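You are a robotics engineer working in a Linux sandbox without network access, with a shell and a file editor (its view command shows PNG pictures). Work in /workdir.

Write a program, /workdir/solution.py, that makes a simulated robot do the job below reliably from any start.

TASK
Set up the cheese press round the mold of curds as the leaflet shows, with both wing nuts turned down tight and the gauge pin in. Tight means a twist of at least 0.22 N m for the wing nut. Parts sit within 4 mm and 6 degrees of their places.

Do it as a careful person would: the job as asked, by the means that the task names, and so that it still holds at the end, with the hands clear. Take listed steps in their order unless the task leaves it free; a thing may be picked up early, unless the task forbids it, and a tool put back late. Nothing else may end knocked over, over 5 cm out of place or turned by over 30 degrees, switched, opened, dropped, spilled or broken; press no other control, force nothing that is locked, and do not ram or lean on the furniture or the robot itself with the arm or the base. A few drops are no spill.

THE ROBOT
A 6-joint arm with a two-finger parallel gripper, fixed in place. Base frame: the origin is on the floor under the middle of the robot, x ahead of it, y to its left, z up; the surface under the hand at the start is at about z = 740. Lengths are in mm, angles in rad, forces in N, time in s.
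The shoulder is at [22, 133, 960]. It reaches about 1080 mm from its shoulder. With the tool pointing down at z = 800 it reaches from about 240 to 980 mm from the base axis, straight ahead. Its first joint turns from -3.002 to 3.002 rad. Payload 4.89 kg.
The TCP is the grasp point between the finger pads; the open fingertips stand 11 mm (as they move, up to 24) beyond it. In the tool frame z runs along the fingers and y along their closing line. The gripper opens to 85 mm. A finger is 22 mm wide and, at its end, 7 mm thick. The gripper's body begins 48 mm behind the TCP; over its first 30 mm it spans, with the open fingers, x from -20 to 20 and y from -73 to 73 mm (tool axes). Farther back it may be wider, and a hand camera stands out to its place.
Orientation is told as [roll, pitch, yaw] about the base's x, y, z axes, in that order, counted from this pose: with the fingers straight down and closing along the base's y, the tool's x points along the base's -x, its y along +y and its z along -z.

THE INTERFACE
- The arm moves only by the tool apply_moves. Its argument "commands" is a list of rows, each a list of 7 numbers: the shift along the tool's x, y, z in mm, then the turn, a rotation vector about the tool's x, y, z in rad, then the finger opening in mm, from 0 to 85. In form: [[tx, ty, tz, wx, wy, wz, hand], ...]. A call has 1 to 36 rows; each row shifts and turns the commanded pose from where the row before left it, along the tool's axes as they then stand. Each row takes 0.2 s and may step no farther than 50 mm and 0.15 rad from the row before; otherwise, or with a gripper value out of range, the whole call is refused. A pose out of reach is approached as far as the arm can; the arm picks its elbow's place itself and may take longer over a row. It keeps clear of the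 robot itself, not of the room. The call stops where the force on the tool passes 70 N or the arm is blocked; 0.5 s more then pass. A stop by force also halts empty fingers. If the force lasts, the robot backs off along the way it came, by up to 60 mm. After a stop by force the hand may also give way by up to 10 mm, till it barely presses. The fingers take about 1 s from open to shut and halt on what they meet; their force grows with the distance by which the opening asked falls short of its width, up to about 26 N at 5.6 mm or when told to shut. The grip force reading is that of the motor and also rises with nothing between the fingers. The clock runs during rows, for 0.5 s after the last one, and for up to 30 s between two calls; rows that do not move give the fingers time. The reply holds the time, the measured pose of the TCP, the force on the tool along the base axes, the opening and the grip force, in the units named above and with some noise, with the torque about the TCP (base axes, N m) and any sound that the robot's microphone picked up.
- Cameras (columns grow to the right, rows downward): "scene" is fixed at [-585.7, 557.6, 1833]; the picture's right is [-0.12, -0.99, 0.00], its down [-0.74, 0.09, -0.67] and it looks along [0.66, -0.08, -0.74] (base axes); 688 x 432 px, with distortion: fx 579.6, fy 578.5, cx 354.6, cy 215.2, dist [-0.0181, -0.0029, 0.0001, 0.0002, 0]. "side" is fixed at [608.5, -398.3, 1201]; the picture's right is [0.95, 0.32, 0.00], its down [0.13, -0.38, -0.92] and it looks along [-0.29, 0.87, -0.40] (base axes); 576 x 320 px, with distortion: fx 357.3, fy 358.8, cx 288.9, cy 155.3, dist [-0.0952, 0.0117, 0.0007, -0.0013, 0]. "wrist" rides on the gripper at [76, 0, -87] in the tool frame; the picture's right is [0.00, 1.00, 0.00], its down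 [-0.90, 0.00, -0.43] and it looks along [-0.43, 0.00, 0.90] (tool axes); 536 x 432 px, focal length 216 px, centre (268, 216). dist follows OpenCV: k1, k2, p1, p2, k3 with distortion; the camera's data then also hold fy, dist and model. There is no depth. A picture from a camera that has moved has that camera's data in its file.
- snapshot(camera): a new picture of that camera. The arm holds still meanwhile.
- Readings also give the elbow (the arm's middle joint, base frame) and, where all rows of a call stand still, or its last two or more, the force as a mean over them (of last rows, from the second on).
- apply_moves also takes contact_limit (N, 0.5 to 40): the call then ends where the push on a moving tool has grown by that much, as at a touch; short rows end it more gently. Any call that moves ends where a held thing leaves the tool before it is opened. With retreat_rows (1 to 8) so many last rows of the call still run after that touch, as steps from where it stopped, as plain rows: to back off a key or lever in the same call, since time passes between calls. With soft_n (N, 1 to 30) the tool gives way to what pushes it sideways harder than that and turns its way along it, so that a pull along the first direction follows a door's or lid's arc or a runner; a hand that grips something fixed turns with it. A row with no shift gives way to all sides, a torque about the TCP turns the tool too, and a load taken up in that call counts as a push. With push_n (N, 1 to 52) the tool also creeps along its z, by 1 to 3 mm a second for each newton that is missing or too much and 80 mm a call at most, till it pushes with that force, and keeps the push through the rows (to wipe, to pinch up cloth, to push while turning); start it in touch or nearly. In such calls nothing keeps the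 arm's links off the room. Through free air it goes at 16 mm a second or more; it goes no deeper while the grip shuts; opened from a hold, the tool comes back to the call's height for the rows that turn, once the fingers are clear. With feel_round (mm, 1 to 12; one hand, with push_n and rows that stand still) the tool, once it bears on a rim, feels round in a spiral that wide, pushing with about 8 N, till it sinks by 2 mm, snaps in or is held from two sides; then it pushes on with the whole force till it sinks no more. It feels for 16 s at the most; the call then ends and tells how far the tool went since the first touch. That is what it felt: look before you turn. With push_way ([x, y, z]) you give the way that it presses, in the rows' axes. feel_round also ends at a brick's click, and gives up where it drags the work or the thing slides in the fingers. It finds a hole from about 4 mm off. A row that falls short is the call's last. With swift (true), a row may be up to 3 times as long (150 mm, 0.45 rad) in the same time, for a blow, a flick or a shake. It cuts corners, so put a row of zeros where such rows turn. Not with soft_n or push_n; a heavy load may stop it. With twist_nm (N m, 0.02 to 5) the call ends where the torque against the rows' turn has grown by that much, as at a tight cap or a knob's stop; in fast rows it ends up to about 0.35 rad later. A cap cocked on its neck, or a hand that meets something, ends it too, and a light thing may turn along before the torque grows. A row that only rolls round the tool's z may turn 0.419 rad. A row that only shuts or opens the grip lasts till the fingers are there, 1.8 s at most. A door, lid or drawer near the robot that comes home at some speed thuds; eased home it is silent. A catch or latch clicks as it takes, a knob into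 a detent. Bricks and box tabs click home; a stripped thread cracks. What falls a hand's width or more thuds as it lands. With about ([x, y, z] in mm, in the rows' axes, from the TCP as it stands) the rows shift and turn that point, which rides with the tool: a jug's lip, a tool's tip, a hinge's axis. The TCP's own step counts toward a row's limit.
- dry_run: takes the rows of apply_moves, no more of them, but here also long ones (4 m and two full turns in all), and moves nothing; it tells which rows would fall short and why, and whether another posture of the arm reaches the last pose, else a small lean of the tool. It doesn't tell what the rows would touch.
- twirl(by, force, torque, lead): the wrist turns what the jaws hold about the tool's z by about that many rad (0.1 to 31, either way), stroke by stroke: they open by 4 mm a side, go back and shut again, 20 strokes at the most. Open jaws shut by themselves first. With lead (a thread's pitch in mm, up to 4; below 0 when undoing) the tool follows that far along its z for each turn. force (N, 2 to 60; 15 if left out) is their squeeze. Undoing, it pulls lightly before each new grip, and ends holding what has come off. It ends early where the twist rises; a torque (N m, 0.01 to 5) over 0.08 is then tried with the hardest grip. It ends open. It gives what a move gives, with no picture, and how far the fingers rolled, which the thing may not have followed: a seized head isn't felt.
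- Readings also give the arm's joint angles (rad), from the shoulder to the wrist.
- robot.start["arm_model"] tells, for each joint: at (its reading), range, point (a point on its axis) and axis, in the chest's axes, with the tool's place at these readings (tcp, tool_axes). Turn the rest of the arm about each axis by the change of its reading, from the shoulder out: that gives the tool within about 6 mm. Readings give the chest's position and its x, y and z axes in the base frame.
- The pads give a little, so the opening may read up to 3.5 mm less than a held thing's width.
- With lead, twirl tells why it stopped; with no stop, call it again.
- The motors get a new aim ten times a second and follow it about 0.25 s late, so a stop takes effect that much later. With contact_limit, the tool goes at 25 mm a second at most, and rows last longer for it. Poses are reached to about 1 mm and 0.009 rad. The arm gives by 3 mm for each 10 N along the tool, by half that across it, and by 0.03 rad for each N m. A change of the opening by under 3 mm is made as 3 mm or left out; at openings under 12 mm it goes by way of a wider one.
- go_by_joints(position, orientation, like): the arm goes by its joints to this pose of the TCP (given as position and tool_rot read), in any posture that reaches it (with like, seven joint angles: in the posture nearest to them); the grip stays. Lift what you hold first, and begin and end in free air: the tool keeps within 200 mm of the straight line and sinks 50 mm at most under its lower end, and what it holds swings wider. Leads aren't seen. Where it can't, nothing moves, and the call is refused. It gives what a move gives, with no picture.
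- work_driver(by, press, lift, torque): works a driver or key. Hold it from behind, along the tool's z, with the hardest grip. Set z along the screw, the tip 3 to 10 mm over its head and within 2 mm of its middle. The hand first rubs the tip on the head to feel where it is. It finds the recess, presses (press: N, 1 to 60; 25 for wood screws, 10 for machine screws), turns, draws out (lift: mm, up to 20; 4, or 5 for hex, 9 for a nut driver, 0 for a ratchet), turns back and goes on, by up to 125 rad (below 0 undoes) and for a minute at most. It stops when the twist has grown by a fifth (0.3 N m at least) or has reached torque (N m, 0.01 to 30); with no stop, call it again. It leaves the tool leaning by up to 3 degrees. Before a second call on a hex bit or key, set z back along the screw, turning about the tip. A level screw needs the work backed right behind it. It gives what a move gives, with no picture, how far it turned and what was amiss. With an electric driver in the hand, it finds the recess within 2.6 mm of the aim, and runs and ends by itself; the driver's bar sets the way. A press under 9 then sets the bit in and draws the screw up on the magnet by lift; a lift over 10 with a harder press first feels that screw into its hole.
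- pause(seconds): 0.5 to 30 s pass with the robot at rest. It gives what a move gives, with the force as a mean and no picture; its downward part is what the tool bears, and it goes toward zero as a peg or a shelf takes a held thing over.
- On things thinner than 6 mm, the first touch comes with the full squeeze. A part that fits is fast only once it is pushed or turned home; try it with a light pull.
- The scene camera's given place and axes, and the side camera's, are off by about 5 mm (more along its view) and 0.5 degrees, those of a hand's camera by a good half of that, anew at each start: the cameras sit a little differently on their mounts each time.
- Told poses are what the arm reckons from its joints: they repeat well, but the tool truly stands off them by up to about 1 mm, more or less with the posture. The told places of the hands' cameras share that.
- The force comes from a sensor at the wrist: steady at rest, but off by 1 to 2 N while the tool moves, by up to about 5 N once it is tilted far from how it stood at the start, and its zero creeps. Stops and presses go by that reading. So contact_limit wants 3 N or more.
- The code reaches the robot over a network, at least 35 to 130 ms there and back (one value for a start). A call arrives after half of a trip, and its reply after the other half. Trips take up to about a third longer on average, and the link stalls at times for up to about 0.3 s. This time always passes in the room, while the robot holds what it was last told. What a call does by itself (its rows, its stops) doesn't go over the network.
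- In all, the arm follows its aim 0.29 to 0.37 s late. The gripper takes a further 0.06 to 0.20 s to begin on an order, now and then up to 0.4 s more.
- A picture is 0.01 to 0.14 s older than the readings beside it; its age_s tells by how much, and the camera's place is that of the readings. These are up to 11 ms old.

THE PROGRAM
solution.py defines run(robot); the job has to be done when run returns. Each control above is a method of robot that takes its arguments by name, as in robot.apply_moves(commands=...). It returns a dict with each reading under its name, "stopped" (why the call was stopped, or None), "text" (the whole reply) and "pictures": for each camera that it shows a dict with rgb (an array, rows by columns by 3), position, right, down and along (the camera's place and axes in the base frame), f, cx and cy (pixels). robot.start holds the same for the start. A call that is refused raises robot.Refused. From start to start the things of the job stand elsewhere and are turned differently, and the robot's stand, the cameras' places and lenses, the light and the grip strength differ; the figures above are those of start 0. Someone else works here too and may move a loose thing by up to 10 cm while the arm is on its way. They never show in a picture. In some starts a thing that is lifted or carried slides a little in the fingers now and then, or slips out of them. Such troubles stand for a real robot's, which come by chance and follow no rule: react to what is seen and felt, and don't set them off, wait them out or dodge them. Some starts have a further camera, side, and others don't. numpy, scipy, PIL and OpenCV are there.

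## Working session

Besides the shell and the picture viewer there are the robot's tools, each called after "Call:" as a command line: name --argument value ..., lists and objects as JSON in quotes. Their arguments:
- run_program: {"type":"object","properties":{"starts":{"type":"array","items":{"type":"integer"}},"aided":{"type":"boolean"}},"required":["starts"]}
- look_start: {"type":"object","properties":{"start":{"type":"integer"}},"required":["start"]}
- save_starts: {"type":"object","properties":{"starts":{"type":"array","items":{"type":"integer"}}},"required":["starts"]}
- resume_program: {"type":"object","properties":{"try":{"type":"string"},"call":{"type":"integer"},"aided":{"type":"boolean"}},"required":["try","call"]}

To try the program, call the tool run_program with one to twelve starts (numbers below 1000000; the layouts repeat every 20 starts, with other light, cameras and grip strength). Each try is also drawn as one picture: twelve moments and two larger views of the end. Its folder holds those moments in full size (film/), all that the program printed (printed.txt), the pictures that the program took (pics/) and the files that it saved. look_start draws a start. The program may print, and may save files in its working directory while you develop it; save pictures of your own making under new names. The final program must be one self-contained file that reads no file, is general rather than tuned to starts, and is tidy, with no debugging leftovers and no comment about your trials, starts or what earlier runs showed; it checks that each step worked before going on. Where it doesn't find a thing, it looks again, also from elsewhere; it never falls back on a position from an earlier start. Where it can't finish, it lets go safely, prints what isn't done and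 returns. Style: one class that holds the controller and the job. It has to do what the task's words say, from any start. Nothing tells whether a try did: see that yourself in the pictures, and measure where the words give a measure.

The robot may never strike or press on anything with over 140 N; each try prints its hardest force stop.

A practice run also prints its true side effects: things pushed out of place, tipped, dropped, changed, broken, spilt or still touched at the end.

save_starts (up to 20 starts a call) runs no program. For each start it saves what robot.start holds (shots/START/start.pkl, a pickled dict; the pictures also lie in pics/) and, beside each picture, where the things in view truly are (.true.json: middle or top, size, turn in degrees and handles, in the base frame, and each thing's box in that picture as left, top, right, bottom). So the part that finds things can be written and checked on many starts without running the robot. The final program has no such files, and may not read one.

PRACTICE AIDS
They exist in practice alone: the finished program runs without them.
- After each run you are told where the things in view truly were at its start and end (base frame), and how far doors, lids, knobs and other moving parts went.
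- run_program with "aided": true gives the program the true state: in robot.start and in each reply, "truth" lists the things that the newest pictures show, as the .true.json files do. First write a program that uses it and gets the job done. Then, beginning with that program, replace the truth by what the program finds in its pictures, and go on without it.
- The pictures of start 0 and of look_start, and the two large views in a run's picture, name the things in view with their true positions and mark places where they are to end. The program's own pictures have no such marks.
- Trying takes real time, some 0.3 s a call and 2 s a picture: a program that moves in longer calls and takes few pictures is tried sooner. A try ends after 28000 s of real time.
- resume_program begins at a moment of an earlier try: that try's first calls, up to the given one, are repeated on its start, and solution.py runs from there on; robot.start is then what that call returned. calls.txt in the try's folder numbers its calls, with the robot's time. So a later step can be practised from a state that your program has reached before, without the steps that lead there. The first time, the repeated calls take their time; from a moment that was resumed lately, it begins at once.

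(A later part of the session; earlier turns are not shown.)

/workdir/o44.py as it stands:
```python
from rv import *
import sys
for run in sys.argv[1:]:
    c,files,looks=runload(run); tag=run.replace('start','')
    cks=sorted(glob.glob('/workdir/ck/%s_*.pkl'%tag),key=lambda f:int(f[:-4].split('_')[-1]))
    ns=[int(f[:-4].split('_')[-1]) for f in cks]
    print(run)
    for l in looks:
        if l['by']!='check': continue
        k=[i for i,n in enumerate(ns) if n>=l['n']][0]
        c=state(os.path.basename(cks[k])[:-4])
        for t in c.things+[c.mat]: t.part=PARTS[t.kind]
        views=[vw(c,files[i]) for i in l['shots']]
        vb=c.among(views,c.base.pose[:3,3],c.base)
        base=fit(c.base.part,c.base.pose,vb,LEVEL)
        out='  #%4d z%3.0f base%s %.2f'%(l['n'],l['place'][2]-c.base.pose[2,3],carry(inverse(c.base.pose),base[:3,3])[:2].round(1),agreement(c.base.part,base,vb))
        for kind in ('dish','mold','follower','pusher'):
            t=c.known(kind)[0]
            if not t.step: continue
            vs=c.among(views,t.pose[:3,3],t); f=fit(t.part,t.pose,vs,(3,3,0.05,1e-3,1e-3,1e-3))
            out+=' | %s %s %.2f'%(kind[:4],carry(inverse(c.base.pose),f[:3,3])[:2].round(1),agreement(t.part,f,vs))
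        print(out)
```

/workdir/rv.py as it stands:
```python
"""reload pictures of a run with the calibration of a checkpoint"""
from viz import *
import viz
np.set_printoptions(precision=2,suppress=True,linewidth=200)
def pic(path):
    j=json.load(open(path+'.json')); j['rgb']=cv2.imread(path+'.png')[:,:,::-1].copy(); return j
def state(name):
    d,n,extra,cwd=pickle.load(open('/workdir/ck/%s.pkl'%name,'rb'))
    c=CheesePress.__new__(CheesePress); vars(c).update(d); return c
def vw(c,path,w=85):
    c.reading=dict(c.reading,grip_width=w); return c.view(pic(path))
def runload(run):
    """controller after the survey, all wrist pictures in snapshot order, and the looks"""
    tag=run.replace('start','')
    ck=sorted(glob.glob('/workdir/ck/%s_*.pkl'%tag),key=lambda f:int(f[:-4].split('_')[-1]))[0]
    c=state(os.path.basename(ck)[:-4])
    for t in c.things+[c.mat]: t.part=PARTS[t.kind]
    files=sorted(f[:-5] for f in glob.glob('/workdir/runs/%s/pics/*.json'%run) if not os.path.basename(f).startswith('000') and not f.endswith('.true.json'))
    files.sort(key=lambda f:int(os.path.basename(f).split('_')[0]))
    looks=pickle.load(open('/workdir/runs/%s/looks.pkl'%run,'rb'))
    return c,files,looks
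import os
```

```bash
cd /workdir; sed -n 860,1010p runs/041_start806/log.txt | cut -c1-200; python3 o44.py 041_start806
```

```text
  #642 R2641 apply n=1  t=1338 p=[596.9 113.6 774.6] r=[   0.2    0.3 -148.2] F=[-0.7  0.4  1.1] M=[-0.06 -0.06  0.02] w=41.7 g=32 j6=2.55  
  #643 R2647 apply n=3 {'contact_limit': 15.0} t=1340 p=[596.8 113.9 804.2] r=[   0.2    0.3 -148.2] F=[-0.1  0.5  0.9] M=[-0.07  0.   -0.01] w=41.7 g=31 j6=2.55  
#643 pick nut z [-0. -0. -1.] seen 0.55 w 42 41.70 grip [ 2.72 -0.   14.48]
#643 take nut 0 1.73
  #644 R2661 apply n=30  t=1347 p=[486.2 454.9 994.2] r=[ 33.  -89.8   4.8] F=[-0.8 -1.5  1.7] M=[-0.19  0.13  0.09] w=41.7 g=32 j6=0.00  
  #645 R2662 snap wrist
#645 study_grip nut False False 0.53 0.56 [-0.19  0.12  0.01] [-1.42  0.03  2.29] [-0.13  1.53 -0.08]
#645 shows_press False -95.95
  #646 R2669 apply n=13  t=1351 p=[ 465.9  438.7 1078.1] r=[ 0.2 -0.2 45.1] F=[-0.4  0.3  1. ] M=[-0.05 -0.06  0.01] w=41.7 g=31 j6=-0.19  
  #647 R2670 snap wrist
  #648 R2673 apply n=6  t=1353 p=[ 337.3  566.8 1078. ] r=[-0.1 -0.1 45.1] F=[-0.6  0.5  0.8] M=[-0.07 -0.08  0.  ] w=41.7 g=32 j6=0.12  
  #649 R2674 snap wrist
#649 follow_base 0.63 False
  #650 R2684 apply n=13  t=1358 p=[487.6 455.3 992.7] r=[ 34.6 -89.7   3.7] F=[-0.9 -1.6  1.2] M=[-0.15  0.06  0.11] w=41.7 g=32 j6=0.00  
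  #651 R2684 snap wrist
#651 study_grip nut False False 0.54 0.59 [-0.23  0.14  0.02] [-1.69  0.06  2.68] [-0.12  1.49 -0.1 ]
#651 study_slot 0.20 [[ 0. -0.  0.]] 0.00
#651 aim nut 0 [0.79 0.62 0.  ]
  #652 R2687 apply n=2  t=1359 p=[485.4 455.9 979.6] r=[-166.5  -89.8 -155.7] F=[-1.  -1.5  1.5] M=[-0.18  0.13  0.08] w=41.7 g=32 j6=0.00  
  #653 R2688 apply n=1  t=1360 p=[486.9 454.6 978.5] r=[-166.3  -89.9 -155.4] F=[-0.8 -1.9  1.4] M=[-0.16  0.1   0.16] w=41.7 g=32 j6=0.00  
  #654 R2691 apply n=2  t=1361 p=[483.3 458.4 972.8] r=[124.8 -89.5 -86.4] F=[-0.8 -1.8  1.3] M=[-0.15  0.1   0.14] w=41.7 g=32 j6=0.01  
  #655 R2692 apply n=1  t=1362 p=[483.3 458.3 972.7] r=[123.4 -89.5 -85.6] F=[-0.6 -1.8  1.2] M=[-0.13  0.1   0.16] w=41.7 g=32 j6=0.01  
  #656 R2703 apply n=13 {'contact_limit': 4.0} t=1364 p=[483.3 458.2 967. ] r=[125.8 -89.5 -87.9] F=[-0.8 -1.5  2.3] M=[-0.18  0.12  0.1 ] w=41.7 g=32 j6=0.01 stopped in row 9: the force on the tool c
#656 tap [483.47 458.81] 10 -3 (4.02 [-0.03 -0.06])
  #657 R2706 apply n=1  t=1365 p=[483.3 458.1 971.1] r=[120.9 -89.5 -83. ] F=[-1.1 -1.8  1.1] M=[-0.15  0.06  0.12] w=41.7 g=32 j6=0.01  
  #658 R2708 apply n=2  t=1366 p=[486.  455.1 971. ] r=[-157.6  -90.  -164.5] F=[-1.2 -1.6  1.3] M=[-0.17  0.09  0.08] w=41.7 g=32 j6=0.00  
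  #659 R2710 apply n=1  t=1367 p=[485.9 455.1 971.1] r=[124.3 -89.5 -86.5] F=[-1.1 -1.1  1.3] M=[-0.16  0.12  0.05] w=41.7 g=32 j6=0.01  
  #660 R2729 apply n=9 {'contact_limit': 4.0} t=1369 p=[486.6 454.9 964.2] r=[121.1 -89.4 -83.3] F=[-0.4 -2.1  1.9] M=[-0.11  0.11  0.11] w=41.7 g=31 j6=0.01 stopped in row 9: the force on the tool ch
#660 tap [486. 455.] 8.02 -0.98 (1.24 [ 0.81 -0.35])
#660 lower nut 0 1.24 [-0.25 -0.27  0.  ]
  #661 R2736 apply n=1  t=1371 p=[486.2 455.6 964. ] r=[120.9 -89.4 -83.1] F=[-0.8 -1.8  1.8] M=[-0.19  0.14  0.16] w=54.0 g=0 j6=0.01  
  #662 R2738 apply n=3  t=1372 p=[458.3 433.5 964.6] r=[123.  -89.4 -85.2] F=[-0.2 -1.2  1.5] M=[-0.16  0.09  0.13] w=54.0 g=0 j6=0.01  
  #663 R2743 apply n=15  t=1376 p=[ 537.1  426.8 1065. ] r=[-0.1 -0.1 45.3] F=[-0.5  0.2  1. ] M=[-0.04 -0.06 -0.02] w=84.9 g=0 j6=-0.27  
  #664 R2744 snap wrist
  #665 R2746 apply n=4  t=1378 p=[ 457.6  502.7 1065.1] r=[-0.1 -0.1 45.4] F=[-0.6  0.4  1. ] M=[-0.04 -0.07  0.02] w=84.9 g=0 j6=-0.10  
  #666 R2747 snap wrist
#666 check nut 0.60 0.49 [-0.06 -0.34  0.04] [ 95.2   -0.28 182.5 ] -
  #667 R2752 apply n=13  t=1381 p=[498.3 463.6 997.9] r=[  0.1  -0.2 139.4] F=[-0.3  0.3  1.4] M=[-0.05 -0.06  0.02] w=48.0 g=0 j6=-1.83  
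  #668 R2753 apply n=2  t=1382 p=[497.1 463.5 997.9] r=[  0.1  -0.1 139.4] F=[-0.2  0.3  1.2] M=[-0.05 -0.01  0.  ] w=48.0 g=0 j6=-1.83  
  #669 R2756 apply n=6 {'contact_limit': 5.0} t=1384 p=[496.7 464.3 979.9] r=[  0.2  -0.2 139.3] F=[-0.1  0.4  1.2] M=[-0.06  0.    0.01] w=48.0 g=0 j6=-1.83  
  #670 R2781 apply n=9 {'twist_nm': 0.15} t=1388 p=[498.6 462.7 979.5] r=[  0.2  -0.4 -40.9] F=[ 4.8 -1.2  0.6] M=[-0.2  -0.05  0.04] w=16.8 g=26 j6=1.32  
#670 stroke -1.83 3.15 0.03 3.15 False
  #671 R2795 apply n=9  t=1391 p=[497.3 464.2 979.6] r=[  0.2  -0.1 139.2] F=[-0.7  0.   1.1] M=[ 0.   -0.09  0.01] w=48.0 g=0 j6=-1.83  
  #672 R2820 apply n=9 {'twist_nm': 0.15} t=1394 p=[498.5 462.9 979. ] r=[  0.2  -0.3 -41.2] F=[ 5.2 -1.2  1.2] M=[-0.14 -0.05  0.03] w=16.8 g=26 j6=1.32  
#672 stroke -1.83 3.15 0.02 6.29 False
  #673 R2833 apply n=9  t=1398 p=[497.1 463.9 978.6] r=[ -0.1   0.  139.4] F=[-0.4  0.4  1.3] M=[-0.06 -0.05  0.  ] w=48.0 g=0 j6=-1.83  
  #674 R2856 apply n=9 {'twist_nm': 0.15} t=1401 p=[498.4 463.2 977.9] r=[ -0.1  -0.4 -41. ] F=[ 2.5 -1.   1.1] M=[-0.07 -0.06  0.04] w=16.8 g=26 j6=1.32  
#674 stroke -1.83 3.15 0.04 9.44 False
  #675 R2865 apply n=9  t=1404 p=[497.  463.9 978. ] r=[  0.   -0.3 139.4] F=[-0.2  0.4  1. ] M=[-0.05 -0.03  0.  ] w=48.0 g=0 j6=-1.83  
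  #676 R2895 apply n=9 {'twist_nm': 0.15} t=1407 p=[498.4 462.7 977.4] r=[  0.1  -0.2 -40.8] F=[ 3.6 -3.3  0.9] M=[-0.12 -0.09  0.04] w=16.8 g=26 j6=1.31  
#676 stroke -1.83 3.15 0.04 12.59 False
  #677 R2909 apply n=9  t=1411 p=[497.1 464.3 977.2] r=[ -0.2   0.1 139.2] F=[-0.3  0.4  1.3] M=[-0.08 -0.04  0.  ] w=48.0 g=0 j6=-1.83  
  #678 R2939 apply n=9 {'twist_nm': 0.15} t=1414 p=[498.5 463.  976.6] r=[  0.1  -0.3 -41.1] F=[ 2.8 -4.3  1.1] M=[-0.04 -0.17  0.04] w=16.8 g=26 j6=1.32  
#678 stroke -1.83 3.15 0.04 15.73 False
  #679 R2954 apply n=9  t=1417 p=[497.  464.2 976.5] r=[ -0.2  -0.1 139.4] F=[-0.2  0.2  1. ] M=[-0.03 -0.01  0.01] w=48.0 g=0 j6=-1.83  
  #680 R2979 apply n=9 {'twist_nm': 0.4} t=1420 p=[498.4 462.8 975.9] r=[  0.   -0.2 -41.1] F=[ 3.4 -1.5  1. ] M=[-0.08 -0.04  0.04] w=16.8 g=26 j6=1.32  
#680 stroke -1.83 3.15 0.03 18.88 False
  #681 R2987 apply n=1  t=1422 p=[497.2 463.7 975.8] r=[  0.   -0.2 -40.7] F=[0.  1.1 1.1] M=[-0.15  0.02 -0.01] w=48.0 g=0 j6=1.32  
  #682 R2988 apply n=1  t=1423 p=[ 497.2  463.7 1005.4] r=[  0.   -0.2 -40.7] F=[-0.3  1.   0.2] M=[-0.15 -0.03 -0.01] w=48.0 g=0 j6=1.31  
#682 turn_down True False -
#682 advance nut 1422.70 2988.18 293.36
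  #683 R2993 apply n=17  t=1427 p=[689.3 274.  864.4] r=[ 0.3 -0.3 45.1] F=[-0.3  0.3  1.3] M=[-0.03 -0.03  0.  ] w=85.2 g=0 j6=-0.57  
  #684 R2994 snap wrist
  #685 R2997 apply n=6  t=1429 p=[684.4 174.3 865.7] r=[ 0.1  0.4 45.1] F=[0.1 0.9 0.8] M=[-0.14  0.02  0.01] w=85.2 g=0 j6=-0.72  
  #686 R2997 snap wrist
  #687 R3000 apply n=5  t=1431 p=[590.9 266.1 865.2] r=[-0.1  0.  45.1] F=[-0.4  0.3  0.7] M=[-0.03 -0.05 -0.02] w=85.2 g=0 j6=-0.55  
  #688 R3001 snap wrist
#688 find nut 0.59 69.32 [641.18 224.22 760.32] axis -0.00 - True
  #689 R3005 apply n=6  t=1434 p=[645.7 225.8 819. ] r=[-0.2  3.1 53.6] F=[-0.3  0.7  1.4] M=[-0.09 -0.04  0.02] w=27.3 g=0 j6=-0.77  
  #690 R3005 snap wrist
  #691 R3009 apply n=11 {'contact_limit': 5.0} t=1437 p=[643.5 223.3 788.4] r=[-0.2  3.1 53.6] F=[-0.3  0.7  0.9] M=[-0.09 -0.04  0.  ] w=27.3 g=0 j6=-0.77  
  #692 R3011 apply n=2  t=1438 p=[644.6 223.9 786.1] r=[-0.1  2.4 53.1] F=[0.2 0.5 1.5] M=[-0.06  0.03 -0.02] w=27.3 g=0 j6=-0.76  
  #693 R3012 apply n=1  t=1439 p=[643.5 223.8 786.3] r=[-0.2  2.4 53.1] F=[0.2 0.7 1.7] M=[-0.09  0.03  0.01] w=27.3 g=0 j6=-0.76  
  #694 R3015 apply n=7 {'contact_limit': 4.0} t=1441 p=[643.5 223.6 778.9] r=[-0.1  2.4 53.1] F=[0.1 0.3 0.9] M=[-0.05  0.03  0.02] w=27.3 g=0 j6=-0.76  
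#694 reach 2.30 1.72 False [-0.34  0.02 -0.26]
  #695 R3025 apply n=1  t=1442 p=[643.5 223.6 779. ] r=[-0.2  2.4 53.1] F=[0.3 0.  1.2] M=[-0.04  0.02  0.01] w=16.8 g=32 j6=-0.76  
  #696 R3034 apply n=3 {'contact_limit': 15.0} t=1444 p=[643.2 223.8 809.2] r=[-0.1  2.4 53.1] F=[-0.6  0.4  0.3] M=[-0.07 -0.06  0.  ] w=16.8 g=32 j6=-0.76  
#696 pick nut z [-0.03 -0.04 -1.  ] seen 0.58 w 15 16.80 grip [-0.12  2.5  18.67]
  #697 R3049 apply n=23  t=1450 p=[652.4 266.9 788.6] r=[ -0.1   0.1 -67.8] F=[-0.5  0.7  0.8] M=[-0.1  -0.06  0.01] w=16.5 g=31 j6=1.40  
  #698 R3062 apply n=16 {'contact_limit': 4.0} t=1452 p=[652.6 266.7 779.5] r=[ -0.2   0.1 -67.8] F=[-0.2  0.3  1.4] M=[-0.03 -0.03  0.01] w=16.5 g=31 j6=1.40 stopped in row 12: the force on the tool 
  #699 R3068 apply n=1  t=1453 p=[652.6 267.  780.6] r=[ -0.2   0.1 -67.8] F=[-0.4  0.4  0.9] M=[-0.07 -0.05  0.  ] w=16.5 g=32 j6=1.40  
  #700 R3073 apply n=1  t=1455 p=[652.7 267.  780.6] r=[ -0.2   0.1 -67.8] F=[-0.3  0.7  1.1] M=[-0.12 -0.01  0.02] w=28.8 g=0 j6=1.40  
  #701 R3074 apply n=3  t=1456 p=[652.4 266.8 815.9] r=[ -0.1   0.1 -67.8] F=[-0.4  0.7  0.6] M=[-0.1  -0.03  0.  ] w=28.8 g=0 j6=1.40  
#701 lay_aside nut [654.7  267.38 752.01] False
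  #702 R3084 apply n=28  t=1463 p=[606.7 183.4 857.8] r=[-0.1  0.  85. ] F=[-0.1  0.8  1.5] M=[-0.14  0.02  0.02] w=85.2 g=0 j6=-1.40  
  #703 R3085 snap wrist
  #704 R3089 apply n=10  t=1466 p=[643.4  63.9 858. ] r=[ 0.  -0.2 45.1] F=[-0.2  0.8  1.1] M=[-0.14  0.    0.01] w=85.2 g=0 j6=-0.91  
  #705 R3090 snap wrist
  #706 R3094 apply n=9  t=1468 p=[551.2 155.7 858. ] r=[ 0.2  0.2 45.1] F=[-0.1  0.4  1.4] M=[-0.06  0.02  0.01] w=85.2 g=0 j6=-0.74  
  #707 R3094 snap wrist
#707 scan [ 416. -176.] ()
  #708 R3099 apply n=9  t=1472 p=[703.7 318.  866.5] r=[-0.1  0.1 45.1] F=[-0.3  0.2  0.9] M=[-0.04 -0.03  0.01] w=85.2 g=0 j6=-0.52  
  #709 R3100 snap wrist
  #710 R3102 apply n=4  t=1473 p=[697.6 218.2 867. ] r=[-0.1  0.  45.1] F=[-0.9  0.6  0.9] M=[-0.09 -0.11  0.  ] w=85.2 g=0 j6=-0.66  
  #711 R3103 snap wrist
  #712 R3106 apply n=5  t=1475 p=[605.1 309.9 866.8] r=[-0.2  0.  45.1] F=[-0.2  0.2  1.2] M=[-0.03 -0.02  0.  ] w=85.2 g=0 j6=-0.48  
  #713 R3106 snap wrist
#713 find nut 0.63 81.41 [654.   268.63 760.41] axis 0.00 - True
  #714 R3111 apply n=8  t=1478 p=[657.4 270.  815.5] r=[ 0.3 -0.1 21.2] F=[-0.2  0.2  1.2] M=[-0.03 -0.01  0.  ] w=54.3 g=0 j6=-0.15  
  #715 R3112 snap wrist
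  #716 R3116 apply n=11 {'contact_limit': 5.0} t=1482 p=[656.4 270.  784.7] r=[ 0.3 -0.1 21.2] F=[-0.1  0.5  1.6] M=[-0.09  0.01 -0.01] w=54.3 g=0 j6=-0.15  
  #717 R3117 apply n=2  t=1482 p=[656.1 270.  782.8] r=[-0.2  0.  20.7] F=[-0.3  0.2  1.4] M=[-0.03 -0.03  0.  ] w=54.3 g=0 j6=-0.14  
  #718 R3119 apply n=1  t=1484 p=[657.6 269.4 782.7] r=[ 0.3 -0.7 20.5] F=[-0.1  0.5  0.8] M=[-0.07  0.    0.  ] w=54.3 g=0 j6=-0.14  
  #719 R3122 apply n=8 {'contact_limit': 4.0} t=1486 p=[657.9 269.5 775.4] r=[ 0.3 -0.8 20.5] F=[-0.7  0.5  1.5] M=[-0.06 -0.09  0.01] w=54.3 g=0 j6=-0.14  
  #720 R3135 apply n=7 {'contact_limit': 4.0} t=1488 p=[657.9 269.3 772.1] r=[ 0.3 -0.7 20.5] F=[-0.4  0.6  1.7] M=[-0.06 -0.05  0.02] w=54.3 g=0 j6=-0.14 stopped in row 7: the force on the tool chang
  #721 R3141 apply n=1  t=1489 p=[657.8 269.4 774. ] r=[ 0.3 -0.7 20.5] F=[-0.5  0.4  0.9] M=[-0.05 -0.05 -0.01] w=54.3 g=0 j6=-0.14  
#721 reach 3.11 0.99 True [ 0.99 -0.21 -1.64]
  #722 R3161 apply n=1  t=1491 p=[657.8 269.3 774.3] r=[ 0.3 -0.7 20.5] F=[-0.5  0.4  1.3] M=[-0.08 -0.07 -0.02] w=42.0 g=32 j6=-0.14  
  #723 R3169 apply n=3 {'contact_limit': 15.0} t=1493 p=[657.5 269.2 805. ] r=[ 0.3 -0.8 20.5] F=[-0.5  0.4  0.4] M=[-0.06 -0.07  0.  ] w=42.0 g=32 j6=-0.14  
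#723 pick nut z [-0. -0. -1.] seen 0.53 w 42 42.00 grip [ 4.38  0.   13.83]
#723 take nut 0 1.10
  #724 R3181 apply n=24  t=1499 p=[352.8 590.3 992.6] r=[-141.8  -89.6 -177.1] F=[-0.6 -1.7  1.2] M=[-0.16  0.1   0.14] w=41.1 g=30 j6=-0.01  
  #725 R3181 snap wrist
#725 study_grip nut False False 0.44 0.54 [-0.48 -0.24  0.01] [-2.85 -0.34  3.28] [ 0.01 -5.18 -0.27]
#725 shows_press True 2.50
#725 study_slot 0.20 [[ 0. -0. -0.]] 0.00
#725 aim nut 0 [ 0.75  0.66 -0.01]
  #726 R3184 apply n=2  t=1500 p=[352.  589.2 981.2] r=[ 60.2 -89.2 -19.2] F=[-0.8 -1.7  1.6] M=[-0.19  0.14  0.14] w=41.1 g=30 j6=0.01  
  #727 R3186 apply n=1  t=1501 p=[352.2 589.3 980.2] r=[ 60.3 -89.2 -19.2] F=[-0.8 -1.7  1.4] M=[-0.18  0.12  0.15] w=41.1 g=29 j6=0.01  
  #728 R3189 apply n=2  t=1502 p=[349.  592.8 975.1] r=[ 59.6 -89.2 -18.5] F=[-0.4 -2.   1.3] M=[-0.15  0.09  0.19] w=41.1 g=30 j6=0.01  
  #729 R3190 apply n=1  t=1503 p=[349.  592.7 973.7] r=[ 60.4 -89.2 -19.3] F=[-0.7 -2.   1.7] M=[-0.19  0.14  0.18] w=41.1 g=29 j6=0.01  
  #730 R3203 apply n=13 {'contact_limit': 4.0} t=1506 p=[349.1 592.6 968.2] r=[ 60.4 -89.2 -19.3] F=[-0.4 -1.7  2.3] M=[-0.18  0.13  0.18] w=41.1 g=29 j6=0.01 stopped in row 9: the force on the tool c
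#730 tap [349.37 592.81] 10 -3 (3.66 [ 0.15 -0.06])
  #731 R3209 apply n=1  t=1507 p=[349.  592.6 972.3] r=[ 57.6 -89.2 -16.6] F=[-0.7 -1.6  1.1] M=[-0.14  0.08  0.11] w=41.1 g=30 j6=0.01  
  #732 R3211 apply n=2  t=1508 p=[352.8 589.2 972.2] r=[ 25.6 -89.7  15.9] F=[-1.  -1.6  1.1] M=[-0.13  0.07  0.06] w=41.1 g=30 j6=0.00  
  #733 R3213 apply n=1  t=1509 p=[351.5 589.2 971.9] r=[ 25.8 -89.2  15.1] F=[-0.9 -2.   1.4] M=[-0.17  0.1   0.15] w=41.1 g=30 j6=0.01  
  #734 R3231 apply n=9 {'contact_limit': 4.0} t=1511 p=[351.4 589.1 967.4] r=[ 28.3 -89.2  12.6] F=[-0.6 -1.6  2.4] M=[-0.16  0.11  0.14] w=40.8 g=28 j6=0.01 stopped in row 8: the force on the tool ch
#734 tap [352. 589.] 7.66 -1.34 (2.89 [-0.06 -0.04])
  #735 R3239 apply n=1  t=1512 p=[351.2 589.1 971.2] r=[ 24.8 -89.2  16.1] F=[-0.4 -1.8  1.3] M=[-0.14  0.09  0.14] w=40.8 g=28 j6=0.01  
  #736 R3241 apply n=2  t=1513 p=[353.2 590.4 971.3] r=[ 84.8 -89.4 -43.9] F=[-0.9 -1.9  1.2] M=[-0.17  0.11  0.11] w=40.8 g=28 j6=0.01  
  #737 R3243 apply n=1  t=1514 p=[353.2 590.3 971.2] r=[ 23.5 -89.7  17.4] F=[-0.9 -1.7  1.2] M=[-0.14  0.09  0.1 ] w=40.8 g=29 j6=0.00  
  #738 R3253 apply n=8 {'contact_limit': 4.0} t=1515 p=[352.9 590.4 968.9] r=[ 24.5 -89.7  16.4] F=[-0.7 -1.8  2.2] M=[-0.2   0.12  0.15] w=40.8 g=28 j6=0.00 stopped in row 6: the force on the tool ch
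#738 tap [353. 590.] 6.89 -1.34 (4.39 [-0.27  0.09])
  #739 R3259 apply n=1  t=1516 p=[352.9 590.6 971.7] r=[ 22.8 -89.7  18.1] F=[-0.8 -1.8  1. ] M=[-0.12  0.08  0.13] w=40.8 g=28 j6=0.00  
  #740 R3261 apply n=2  t=1517 p=[351.7 590.  972.9] r=[ 25.5 -89.2  16. ] F=[-0.8 -2.   1.2] M=[-0.15  0.08  0.15] w=40.8 g=28 j6=0.01  
  #741 R3263 apply n=1  t=1518 p=[350.7 589.6 971.9] r=[ 57.6 -89.1 -16.7] F=[-0.5 -1.8  1.5] M=[-0.17  0.12  0.14] w=40.8 g=28 j6=0.02  
  #742 R3277 apply n=9 {'contact_limit': 4.0} t=1520 p=[350.  589.3 966.6] r=[ 50.3 -89.   -9.5] F=[-3.2 -2.4 -0.8] M=[-0.17  0.11  0.08] w=32.1 g=4 j6=0.02 stopped in row 7: the force on the tool cha
#742 tap [351. 590.] 7.66 -1.34 (2.09 [-1.1  -0.39])
#742 lower nut 2 2.09 [-1.33  0.58  0.  ]
  #743 R3285 apply n=1  t=1522 p=[350.2 589.3 967.6] r=[ 70.7 -88.7 -29.9] F=[-0.7 -1.9  1.4] M=[-0.14  0.09  0.16] w=54.3 g=0 j6=0.02  
  #744 R3287 apply n=3  t=1523 p=[323.6 566.4 967.5] r=[ 70.7 -88.7 -29.8] F=[-0.7 -1.6  1.6] M=[-0.16  0.11  0.11] w=54.3 g=0 j6=0.02  
  #745 R3292 apply n=15  t=1527 p=[ 401.   560.4 1066.5] r=[-0.2 -0.1 45. ] F=[-0.8  0.4  0.9] M=[-0.05 -0.11  0.  ] w=85.2 g=0 j6=0.04  
  #746 R3293 snap wrist
  #747 R3295 apply n=4  t=1529 p=[ 324.2  637.2 1065.1] r=[-0.3 -0.1 45. ] F=[-0.1  0.4  0.8] M=[-0.05  0.    0.02] w=85.2 g=0 j6=0.20  
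  #748 R3296 snap wrist
#748 check nut 0.61 0.29 [0.23 0.16 0.  ] [-94.95   0.28 182.5 ] -
  #749 R3302 apply n=16  t=1533 p=[363.2 598.5 997.6] r=[ -0.1  -0.5 164.2] F=[-0.4  0.4  1.4] M=[-0.06 -0.06  0.01] w=48.3 g=0 j6=-1.97  
  #750 R3304 apply n=2  t=1534 p=[363.  598.6 997.6] r=[  0.1   0.2 164.2] F=[-0.6  0.5  1.4] M=[-0.08 -0.06  0.  ] w=48.3 g=0 j6=-1.96  
  #751 R3305 apply n=1  t=1535 p=[362.9 598.7 999.2] r=[  0.1   0.2 164.2] F=[-0.7  0.6  0.9] M=[-0.09 -0.09  0.01] w=48.3 g=0 j6=-1.96  
  #752 R3307 apply n=6 {'contact_limit': 5.0} t=1537 p=[362.8 598.6 981.4] r=[  0.1   0.1 164.2] F=[-0.1  0.   1.6] M=[0.02 0.   0.  ] w=48.3 g=0 j6=-1.96  
  #753 R3346 apply n=9 {'twist_nm': 0.15} t=1540 p=[364.1 597.8 980.7] r=[ -0.2  -0.5 -16. ] F=[ 2.9 -1.3  1.4] M=[-0.23 -0.11  0.06] w=16.8 g=23 j6=1.18  
041_start806
  #  69 z 12 base[0.3 0.3] 0.71 | dish [ 1.  -0.1] 0.57
  # 103 z 37 base[0.1 0. ] 0.75 | dish [ 1.5 -0.5] 0.58 | mold [-0.  -0.5] 0.71
  # 149 z 59 base[-0.   0.1] 0.76 | dish [ 1.1 -0.6] 0.57 | mold [-0.2 -0.5] 0.77 | foll [-0.7 -1.1] 0.64
  # 179 z 73 base[0.1 0.1] 0.76 | dish [ 0.7 -1.1] 0.55 | mold [-0.  -0.4] 0.76 | foll [-1.6 -1. ] 0.62 | push [-0.6 -0.4] 0.73
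  # 210 z100 base[0.1 0.3] 0.71 | dish [ 0.7 -1.1] 0.54 | mold [-0.3 -0.4] 0.73 | foll [-2.1 -0.2] 0.62 | push [-0.8 -0.5] 0.72
  # 239 z112 base[0.2 0.1] 0.72 | dish [ 0.5 -0.6] 0.56 | mold [ 0.1 -0.6] 0.76 | foll [-0.7 -1.4] 0.50 | push [-0.3 -0.7] 0.73
  # 272 z112 base[0.3 0.3] 0.71 | dish [-0.6  1.4] 0.56 | mold [-0.2 -0.3] 0.80 | foll [-1.5 -0.1] 0.66 | push [-0.8 -0.2] 0.71
  # 306 z132 base[-0.1  0. ] 0.71 | dish [ 0.2 -0.8] 0.55 | mold [-0.2 -0.6] 0.78 | foll [-0.8 -1.1] 0.58 | push [-0.3 -0.6] 0.65
  # 537 z132 base[0.1 0.5] 0.72 | dish [-0.7  1.2] 0.54 | mold [-0.4 -0.3] 0.78 | foll [-1.1  0.5] 0.69 | push [-0.9 -0.1] 0.71
  # 565 z154 base[-0.   0.3] 0.71 | dish [-0.7  1. ] 0.54 | mold [-0.3 -0.6] 0.75 | foll [-1.7  0. ] 0.69 | push [-0.5 -0.4] 0.75
  # 592 z164 base[-0.6  0.4] 0.75 | dish [-0.5  0.7] 0.56 | mold [-0.4 -0.5] 0.78 | foll [-1.4 -1.2] 0.52 | push [-0.8 -0.4] 0.80
  # 627 z164 base[0.  0.5] 0.73 | dish [-0.8  1.2] 0.53 | mold [-0.5 -0.3] 0.73 | foll [-1.5  0.3] 0.70 | push [-0.9 -0.2] 0.79
  # 666 z183 base[-0.2  0.2] 0.74 | dish [-0.3  0.2] 0.54 | mold [-0.2 -0.6] 0.76 | foll [-0.3 -1. ] 0.45 | push [-0.8 -0.6] 0.79
  # 748 z182 base[-0.   1.1] 0.77 | dish [-1.7  1.4] 0.57 | mold [-2.9  0.5] 0.73 | foll [0.1 0.1] 0.50 | push [-3.2  0.4] 0.81
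  # 849 z180 base[-0.2  0.7] 0.75 | dish [-1.6  1. ] 0.54 | mold [-2.8 -0.2] 0.77 | foll [-0.8 -1.4] 0.45 | push [-2.6 -0.1] 0.78
```

```bash
cd /workdir; cmp solution.py final_v1.py && echo "solution.py is the final build"
```

```text
solution.py is the final build
```

Call:
run_program --starts '[900,1002,1104,1209,1310,1412,1513,1617]'

```text
start 900: the program ran to its end; ended at 1409 s after 743 calls; force stops 0; side effects: none; picture: runs/042_start900/film.png
truly, at the start (base frame, mm): cheese press base middle [361.0, 530.0, 853.0], turned -45.0 degrees; whey dish middle [230.0, 725.0, 763.0], turned -45.0 degrees; curd mold middle [88.0, 767.0, 784.0], turned -45.0 degrees; follower disc middle [103.0, 568.0, 766.0], turned 113.0 degrees; pusher block middle [-17.0, 686.0, 771.0], turned -63.0 degrees; press bar middle [254.0, 463.0, 760.0], turned 130.0 degrees; top bar middle [626.0, 385.0, 758.0], turned -45.0 degrees; spring seat middle [402.0, 254.0, 756.0], turned -137.0 degrees; press spring middle [615.0, 130.0, 756.0], turned 123.0 degrees; brass collar middle [477.0, 257.0, 756.0], turned -87.0 degrees; spring seat middle [496.0, 325.0, 756.0], turned 73.0 degrees; press spring middle [392.0, 183.0, 749.0], turned 135.0 degrees; brass collar middle [617.0, 275.0, 756.0], turned -102.0 degrees; gauge pin middle [530.0, 170.0, 792.0], turned -45.0 degrees; wing nut middle [504.0, 99.0, 750.0], turned 66.0 degrees; wing nut middle [519.0, 371.0, 760.0], turned 90.0 degrees
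truly, at the end (base frame, mm): cheese press base middle [361.0, 531.0, 853.0], turned -45.0 degrees; whey dish middle [361.0, 531.0, 790.0], turned -108.0 degrees; curd mold middle [361.0, 532.0, 815.0], turned -52.0 degrees; follower disc middle [360.0, 532.0, 837.0], turned 56.0 degrees; pusher block middle [361.0, 532.0, 850.0], turned -147.0 degrees; press bar middle [361.0, 530.0, 877.0], turned 135.0 degrees; top bar middle [361.0, 531.0, 931.0], turned -45.0 degrees; spring seat middle [294.0, 598.0, 889.0], turned -138.0 degrees; press spring middle [428.0, 463.0, 909.0], turned 178.0 degrees; brass collar middle [294.0, 598.0, 941.0], turned -49.0 degrees; spring seat middle [427.0, 463.0, 889.0], turned 78.0 degrees; press spring middle [293.0, 597.0, 909.0], turned -161.0 degrees; brass collar middle [427.0, 463.0, 941.0], turned -73.0 degrees; gauge pin middle [361.0, 530.0, 925.0], turned -33.0 degrees; wing nut middle [294.0, 598.0, 955.0], turned 171.0 degrees; wing nut middle [428.0, 463.0, 955.0], turned 99.0 degrees

start 1002: the program ran to its end; ended at 1175 s after 625 calls; force stops 0; side effects: none; picture: runs/042_start1002/film.png
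truly, at the start (base frame, mm): cheese press base middle [573.0, 582.0, 853.0], turned 133.0 degrees; whey dish middle [407.0, 760.0, 763.0], turned -45.0 degrees; curd mold middle [265.0, 803.0, 784.0], turned -45.0 degrees; follower disc middle [293.0, 654.0, 766.0], turned -45.0 degrees; pusher block middle [180.0, 679.0, 771.0], turned -32.0 degrees; press bar middle [374.0, 491.0, 760.0], turned -18.0 degrees; top bar middle [803.0, 421.0, 758.0], turned -45.0 degrees; spring seat middle [626.0, 173.0, 744.0], turned 2.0 degrees; press spring middle [781.0, 365.0, 768.0], turned -108.0 degrees; brass collar middle [780.0, 274.0, 756.0], turned -148.0 degrees; spring seat middle [589.0, 308.0, 756.0], turned -69.0 degrees; press spring middle [542.0, 292.0, 768.0], turned 157.0 degrees; brass collar middle [621.0, 233.0, 756.0], turned 60.0 degrees; gauge pin middle [707.0, 205.0, 792.0], turned -45.0 degrees; wing nut middle [663.0, 304.0, 760.0], turned 31.0 degrees; wing nut middle [694.0, 446.0, 760.0], turned -142.0 degrees
truly, at the end (base frame, mm): cheese press base middle [574.0, 582.0, 853.0], turned 133.0 degrees; whey dish middle [574.0, 581.0, 790.0], turned -80.0 degrees; curd mold middle [575.0, 581.0, 815.0], turned -98.0 degrees; follower disc middle [575.0, 581.0, 837.0], turned -64.0 degrees; pusher block middle [574.0, 582.0, 850.0], turned -20.0 degrees; press bar middle [574.0, 582.0, 877.0], turned -47.0 degrees; top bar middle [573.0, 582.0, 931.0], turned -47.0 degrees; spring seat middle [638.0, 512.0, 889.0], turned -6.0 degrees; press spring middle [638.0, 512.0, 909.0], turned -108.0 degrees; brass collar middle [639.0, 512.0, 941.0], turned -127.0 degrees; spring seat middle [509.0, 651.0, 889.0], turned -68.0 degrees; press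 spring middle [508.0, 650.0, 909.0], turned -145.0 degrees; brass collar middle [510.0, 651.0, 941.0], turned 135.0 degrees; gauge pin middle [574.0, 582.0, 925.0], turned -35.0 degrees; wing nut middle [638.0, 512.0, 955.0], turned 150.0 degrees; wing nut middle [509.0, 651.0, 955.0], turned 121.0 degrees

start 1104: the program ran to its end; ended at 1218 s after 650 calls; force stops 0; side effects: none; picture: runs/042_start1104/film.png
truly, at the start (base frame, mm): cheese press base middle [396.0, 566.0, 853.0], turned -45.0 degrees; whey dish middle [265.0, 760.0, 763.0], turned -45.0 degrees; curd mold middle [124.0, 803.0, 784.0], turned -45.0 degrees; follower disc middle [147.0, 612.0, 766.0], turned 30.0 degrees; pusher block middle [-32.0, 744.0, 769.0], turned -171.0 degrees; press bar middle [290.0, 460.0, 760.0], turned -45.0 degrees; top bar middle [661.0, 421.0, 758.0], turned -45.0 degrees; spring seat middle [571.0, 320.0, 756.0], turned 178.0 degrees; press spring middle [491.0, 155.0, 756.0], turned -31.0 degrees; brass collar middle [618.0, 204.0, 756.0], turned -154.0 degrees; spring seat middle [428.0, 230.0, 744.0], turned 41.0 degrees; press spring middle [633.0, 257.0, 768.0], turned 166.0 degrees; brass collar middle [545.0, 264.0, 756.0], turned -121.0 degrees; gauge pin middle [566.0, 205.0, 792.0], turned -45.0 degrees; wing nut middle [619.0, 348.0, 760.0], turned 175.0 degrees; wing nut middle [580.0, 161.0, 760.0], turned -58.0 degrees
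truly, at the end (base frame, mm): cheese press base middle [396.0, 565.0, 853.0], turned -45.0 degrees; whey dish middle [394.0, 566.0, 790.0], turned -57.0 degrees; curd mold middle [394.0, 565.0, 815.0], turned -54.0 degrees; follower disc middle [393.0, 564.0, 837.0], turned -8.0 degrees; pusher block middle [393.0, 564.0, 850.0], turned 99.0 degrees; press bar middle [396.0, 565.0, 877.0], turned -45.0 degrees; top bar middle [394.0, 565.0, 931.0], turned -45.0 degrees; spring seat middle [463.0, 498.0, 889.0], turned -169.0 degrees; press spring middle [328.0, 631.0, 909.0], turned 70.0 degrees; brass collar middle [462.0, 498.0, 941.0], turned -136.0 degrees; spring seat middle [329.0, 632.0, 889.0], turned 55.0 degrees; press spring middle [462.0, 498.0, 909.0], turned -156.0 degrees; brass collar middle [329.0, 633.0, 941.0], turned -106.0 degrees; gauge pin middle [394.0, 566.0, 925.0], turned -43.0 degrees; wing nut middle [463.0, 498.0, 955.0], turned 148.0 degrees; wing nut middle [328.0, 633.0, 955.0], turned 151.0 degrees

start 1209: the program ran to its end; ended at 1323 s after 741 calls; force stops 0; side effects: none; picture: runs/042_start1209/film.png
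truly, at the start (base frame, mm): cheese press base middle [537.0, 495.0, 853.0], turned -45.0 degrees; whey dish middle [406.0, 690.0, 763.0], turned -45.0 degrees; curd mold middle [265.0, 732.0, 784.0], turned -45.0 degrees; follower disc middle [285.0, 459.0, 765.0], turned -132.0 degrees; pusher block middle [163.0, 603.0, 771.0], turned 32.0 degrees; press bar middle [484.0, 366.0, 760.0], turned 136.0 degrees; top bar middle [802.0, 350.0, 758.0], turned -45.0 degrees; spring seat middle [694.0, 395.0, 756.0], turned -45.0 degrees; press spring middle [594.0, 130.0, 756.0], turned -113.0 degrees; brass collar middle [605.0, 259.0, 756.0], turned 6.0 degrees; spring seat middle [751.0, 308.0, 756.0], turned 129.0 degrees; press spring middle [614.0, 198.0, 768.0], turned -115.0 degrees; brass collar middle [665.0, 272.0, 756.0], turned 38.0 degrees; gauge pin middle [707.0, 134.0, 792.0], turned -45.0 degrees; wing nut middle [678.0, 172.0, 760.0], turned -48.0 degrees; wing nut middle [682.0, 82.0, 760.0], turned -160.0 degrees
truly, at the end (base frame, mm): cheese press base middle [537.0, 495.0, 853.0], turned -45.0 degrees; whey dish middle [536.0, 496.0, 790.0], turned -106.0 degrees; curd mold middle [536.0, 497.0, 815.0], turned -103.0 degrees; follower disc middle [536.0, 496.0, 837.0], turned 172.0 degrees; pusher block middle [535.0, 496.0, 850.0], turned 25.0 degrees; press bar middle [537.0, 496.0, 877.0], turned 135.0 degrees; top bar middle [537.0, 495.0, 931.0], turned -45.0 degrees; spring seat middle [470.0, 562.0, 889.0], turned -16.0 degrees; press spring middle [605.0, 430.0, 909.0], turned -71.0 degrees; brass collar middle [604.0, 429.0, 941.0], turned 29.0 degrees; spring seat middle [604.0, 428.0, 889.0], turned 148.0 degrees; press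 spring middle [470.0, 562.0, 909.0], turned -85.0 degrees; brass collar middle [470.0, 563.0, 941.0], turned 67.0 degrees; gauge pin middle [538.0, 495.0, 925.0], turned 21.0 degrees; wing nut middle [470.0, 562.0, 955.0], turned -45.0 degrees; wing nut middle [604.0, 428.0, 955.0], turned 102.0 degrees

start 1310: the program ran to its end; ended at 1284 s after 691 calls; force stops 0; side effects: none; picture: runs/042_start1310/film.png
truly, at the start (base frame, mm): cheese press base middle [431.0, 460.0, 853.0], turned -45.0 degrees; whey dish middle [301.0, 654.0, 763.0], turned -45.0 degrees; curd mold middle [159.0, 697.0, 784.0], turned -45.0 degrees; follower disc middle [164.0, 518.0, 766.0], turned 146.0 degrees; pusher block middle [19.0, 566.0, 766.0], turned -5.0 degrees; press bar middle [350.0, 305.0, 760.0], turned 130.0 degrees; top bar middle [724.0, 314.0, 758.0], turned -148.0 degrees; spring seat middle [508.0, 175.0, 756.0], turned -7.0 degrees; press spring middle [498.0, 48.0, 756.0], turned -87.0 degrees; brass collar middle [687.0, 179.0, 756.0], turned -128.0 degrees; spring seat middle [555.0, 258.0, 756.0], turned 40.0 degrees; press spring middle [687.0, 125.0, 768.0], turned 81.0 degrees; brass collar middle [762.0, 145.0, 744.0], turned -96.0 degrees; gauge pin middle [601.0, 99.0, 792.0], turned -45.0 degrees; wing nut middle [480.0, 226.0, 760.0], turned -1.0 degrees; wing nut middle [615.0, 11.0, 748.0], turned -100.0 degrees
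truly, at the end (base frame, mm): cheese press base middle [431.0, 460.0, 853.0], turned -45.0 degrees; whey dish middle [432.0, 460.0, 790.0], turned -111.0 degrees; curd mold middle [432.0, 459.0, 815.0], turned -53.0 degrees; follower disc middle [430.0, 459.0, 837.0], turned 92.0 degrees; pusher block middle [430.0, 459.0, 850.0], turned -64.0 degrees; press bar middle [431.0, 459.0, 877.0], turned 135.0 degrees; top bar middle [431.0, 459.0, 931.0], turned -45.0 degrees; spring seat middle [498.0, 393.0, 889.0], turned 16.0 degrees; press spring middle [363.0, 528.0, 909.0], turned -74.0 degrees; brass collar middle [363.0, 527.0, 941.0], turned -97.0 degrees; spring seat middle [364.0, 527.0, 889.0], turned 52.0 degrees; press spring middle [497.0, 392.0, 909.0], turned 137.0 degrees; brass collar middle [499.0, 393.0, 941.0], turned -16.0 degrees; gauge pin middle [432.0, 460.0, 925.0], turned -43.0 degrees; wing nut middle [364.0, 527.0, 955.0], turned 134.0 degrees; wing nut middle [498.0, 392.0, 955.0], turned -4.0 degrees

start 1412: the program ran to its end; ended at 1136 s after 584 calls; force stops 0; side effects: none; picture: runs/042_start1412/film.png
truly, at the start (base frame, mm): cheese press base middle [502.0, 672.0, 853.0], turned -45.0 degrees; whey dish middle [371.0, 866.0, 763.0], turned -45.0 degrees; curd mold middle [230.0, 909.0, 784.0], turned -45.0 degrees; follower disc middle [143.0, 727.0, 762.0], turned -69.0 degrees; pusher block middle [109.0, 894.0, 767.0], turned 82.0 degrees; press bar middle [363.0, 588.0, 760.0], turned -51.0 degrees; top bar middle [721.0, 559.0, 758.0], turned 3.0 degrees; spring seat middle [698.0, 381.0, 756.0], turned -57.0 degrees; press spring middle [677.0, 422.0, 768.0], turned -69.0 degrees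; brass collar middle [619.0, 343.0, 756.0], turned 18.0 degrees; spring seat middle [771.0, 322.0, 744.0], turned -141.0 degrees; press spring middle [569.0, 362.0, 768.0], turned 139.0 degrees; brass collar middle [515.0, 385.0, 756.0], turned 154.0 degrees; gauge pin middle [672.0, 311.0, 792.0], turned -45.0 degrees; wing nut middle [582.0, 406.0, 760.0], turned -53.0 degrees; wing nut middle [537.0, 288.0, 749.0], turned 126.0 degrees
truly, at the end (base frame, mm): cheese press base middle [502.0, 672.0, 853.0], turned -45.0 degrees; whey dish middle [503.0, 673.0, 790.0], turned -83.0 degrees; curd mold middle [503.0, 674.0, 815.0], turned -59.0 degrees; follower disc middle [502.0, 673.0, 837.0], turned -70.0 degrees; pusher block middle [501.0, 673.0, 850.0], turned 40.0 degrees; press bar middle [502.0, 671.0, 877.0], turned -45.0 degrees; top bar middle [502.0, 672.0, 931.0], turned -45.0 degrees; spring seat middle [435.0, 739.0, 889.0], turned -26.0 degrees; press spring middle [570.0, 604.0, 909.0], turned -39.0 degrees; brass collar middle [570.0, 605.0, 941.0], turned 20.0 degrees; spring seat middle [569.0, 605.0, 889.0], turned -116.0 degrees; press spring middle [434.0, 739.0, 909.0], turned 156.0 degrees; brass collar middle [435.0, 739.0, 941.0], turned -118.0 degrees; gauge pin middle [502.0, 673.0, 925.0], turned 15.0 degrees; wing nut middle [435.0, 739.0, 955.0], turned 152.0 degrees; wing nut middle [570.0, 605.0, 955.0], turned 136.0 degrees

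start 1513: the program ran to its end; ended at 1123 s after 607 calls; force stops 0; side effects: none; picture: runs/042_start1513/film.png
truly, at the start (base frame, mm): cheese press base middle [490.0, 619.0, 853.0], turned -47.0 degrees; whey dish middle [336.0, 831.0, 763.0], turned -45.0 degrees; curd mold middle [194.0, 873.0, 784.0], turned -45.0 degrees; follower disc middle [176.0, 671.0, 766.0], turned 124.0 degrees; pusher block middle [53.0, 835.0, 767.0], turned -68.0 degrees; press bar middle [377.0, 524.0, 760.0], turned -46.0 degrees; top bar middle [684.0, 528.0, 758.0], turned -153.0 degrees; spring seat middle [479.0, 358.0, 756.0], turned -96.0 degrees; press spring middle [602.0, 360.0, 768.0], turned -33.0 degrees; brass collar middle [698.0, 418.0, 756.0], turned 30.0 degrees; spring seat middle [540.0, 392.0, 756.0], turned -13.0 degrees; press spring middle [489.0, 307.0, 756.0], turned 9.0 degrees; brass collar middle [551.0, 200.0, 744.0], turned -128.0 degrees; gauge pin middle [636.0, 276.0, 792.0], turned -45.0 degrees; wing nut middle [591.0, 315.0, 760.0], turned -62.0 degrees; wing nut middle [622.0, 183.0, 749.0], turned -53.0 degrees
truly, at the end (base frame, mm): cheese press base middle [490.0, 618.0, 853.0], turned -47.0 degrees; whey dish middle [490.0, 617.0, 790.0], turned -83.0 degrees; curd mold middle [489.0, 618.0, 815.0], turned -60.0 degrees; follower disc middle [488.0, 618.0, 837.0], turned 119.0 degrees; pusher block middle [488.0, 617.0, 850.0], turned -127.0 degrees; press bar middle [490.0, 618.0, 877.0], turned -47.0 degrees; top bar middle [490.0, 619.0, 931.0], turned 133.0 degrees; spring seat middle [426.0, 688.0, 889.0], turned -64.0 degrees; press spring middle [555.0, 548.0, 909.0], turned -5.0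 degrees; brass collar middle [425.0, 687.0, 941.0], turned 34.0 degrees; spring seat middle [555.0, 549.0, 889.0], turned 5.0 degrees; press spring middle [426.0, 687.0, 909.0], turned 84.0 degrees; brass collar middle [555.0, 549.0, 941.0], turned -109.0 degrees; gauge pin middle [490.0, 618.0, 925.0], turned -34.0 degrees; wing nut middle [425.0, 688.0, 955.0], turned 107.0 degrees; wing nut middle [555.0, 549.0, 955.0], turned 133.0 degrees

start 1617: the program ran to its end; ended at 1356 s after 716 calls; force stops 0; side effects: none; picture: runs/042_start1617/film.png
truly, at the start (base frame, mm): cheese press base middle [414.0, 583.0, 853.0], turned -46.0 degrees; whey dish middle [265.0, 760.0, 763.0], turned -45.0 degrees; curd mold middle [154.0, 871.0, 784.0], turned -129.0 degrees; follower disc middle [160.0, 624.0, 766.0], turned 145.0 degrees; pusher block middle [-28.0, 690.0, 766.0], turned -92.0 degrees; press bar middle [327.0, 425.0, 760.0], turned 134.0 degrees; top bar middle [661.0, 421.0, 758.0], turned -45.0 degrees; spring seat middle [525.0, 235.0, 756.0], turned 105.0 degrees; press spring middle [409.0, 241.0, 749.0], turned 134.0 degrees; brass collar middle [638.0, 262.0, 756.0], turned 170.0 degrees; spring seat middle [396.0, 277.0, 753.0], turned -43.0 degrees; press spring middle [559.0, 416.0, 768.0], turned 138.0 degrees; brass collar middle [438.0, 332.0, 756.0], turned -171.0 degrees; gauge pin middle [566.0, 205.0, 792.0], turned -45.0 degrees; wing nut middle [714.0, 273.0, 750.0], turned 69.0 degrees; wing nut middle [456.0, 216.0, 750.0], turned 118.0 degrees
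truly, at the end (base frame, mm): cheese press base middle [414.0, 584.0, 853.0], turned -45.0 degrees; whey dish middle [414.0, 584.0, 790.0], turned -33.0 degrees; curd mold middle [414.0, 585.0, 815.0], turned -141.0 degrees; follower disc middle [415.0, 584.0, 837.0], turned 134.0 degrees; pusher block middle [415.0, 585.0, 850.0], turned -139.0 degrees; press bar middle [415.0, 583.0, 877.0], turned 135.0 degrees; top bar middle [413.0, 584.0, 931.0], turned -45.0 degrees; spring seat middle [482.0, 516.0, 889.0], turned 147.0 degrees; press spring middle [482.0, 516.0, 909.0], turned 90.0 degrees; brass collar middle [481.0, 517.0, 941.0], turned -150.0 degrees; spring seat middle [348.0, 651.0, 889.0], turned -50.0 degrees; press spring middle [348.0, 651.0, 909.0], turned 164.0 degrees; brass collar middle [348.0, 651.0, 941.0], turned -163.0 degrees; gauge pin middle [414.0, 584.0, 925.0], turned 27.0 degrees; wing nut middle [348.0, 652.0, 955.0], turned 130.0 degrees; wing nut middle [481.0, 516.0, 955.0], turned 180.0 degrees
```

```bash
cd /workdir; for r in runs/042_*; do echo $r $(ls $r | tr '\n' ' '); cat $r/printed.txt | head; done; tail -30 runs/042_start1104/calls.txt | cut -c1-250
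```

```text
runs/042_start1002 calls.txt film film.png pics printed.txt solution.py
runs/042_start1104 calls.txt film film.png pics printed.txt solution.py
runs/042_start1209 calls.txt film film.png pics printed.txt solution.py
runs/042_start1310 calls.txt film film.png pics printed.txt solution.py
runs/042_start1412 calls.txt film film.png pics printed.txt solution.py
runs/042_start1513 calls.txt film film.png pics printed.txt solution.py
runs/042_start1617 calls.txt film film.png pics printed.txt solution.py
runs/042_start900 calls.txt film film.png pics printed.txt solution.py
621 1172.4 s apply_moves
622 1173.5 s apply_moves
623 1174.4 s apply_moves
624 1176.5 s apply_moves
625 1177.8 s apply_moves
626 1179.7 s apply_moves
627 1184.2 s apply_moves
628 1184.3 s snapshot
629 1185.6 s apply_moves
630 1186.5 s apply_moves
631 1187.6 s apply_moves
632 1188.5 s apply_moves
633 1191.0 s apply_moves
634 1191.9 s apply_moves
635 1193.0 s apply_moves
636 1193.9 s apply_moves
637 1196.0 s apply_moves
638 1196.9 s apply_moves
639 1198.0 s apply_moves
640 1200.1 s apply_moves
641 1201.0 s apply_moves
642 1202.1 s apply_moves
643 1210.0 s apply_moves
644 1211.3 s apply_moves
645 1212.6 s apply_moves
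646 1214.3 s apply_moves
647 1214.4 s snapshot
648 1216.0 s apply_moves
649 1216.1 s snapshot
650 1217.7 s apply_moves
```

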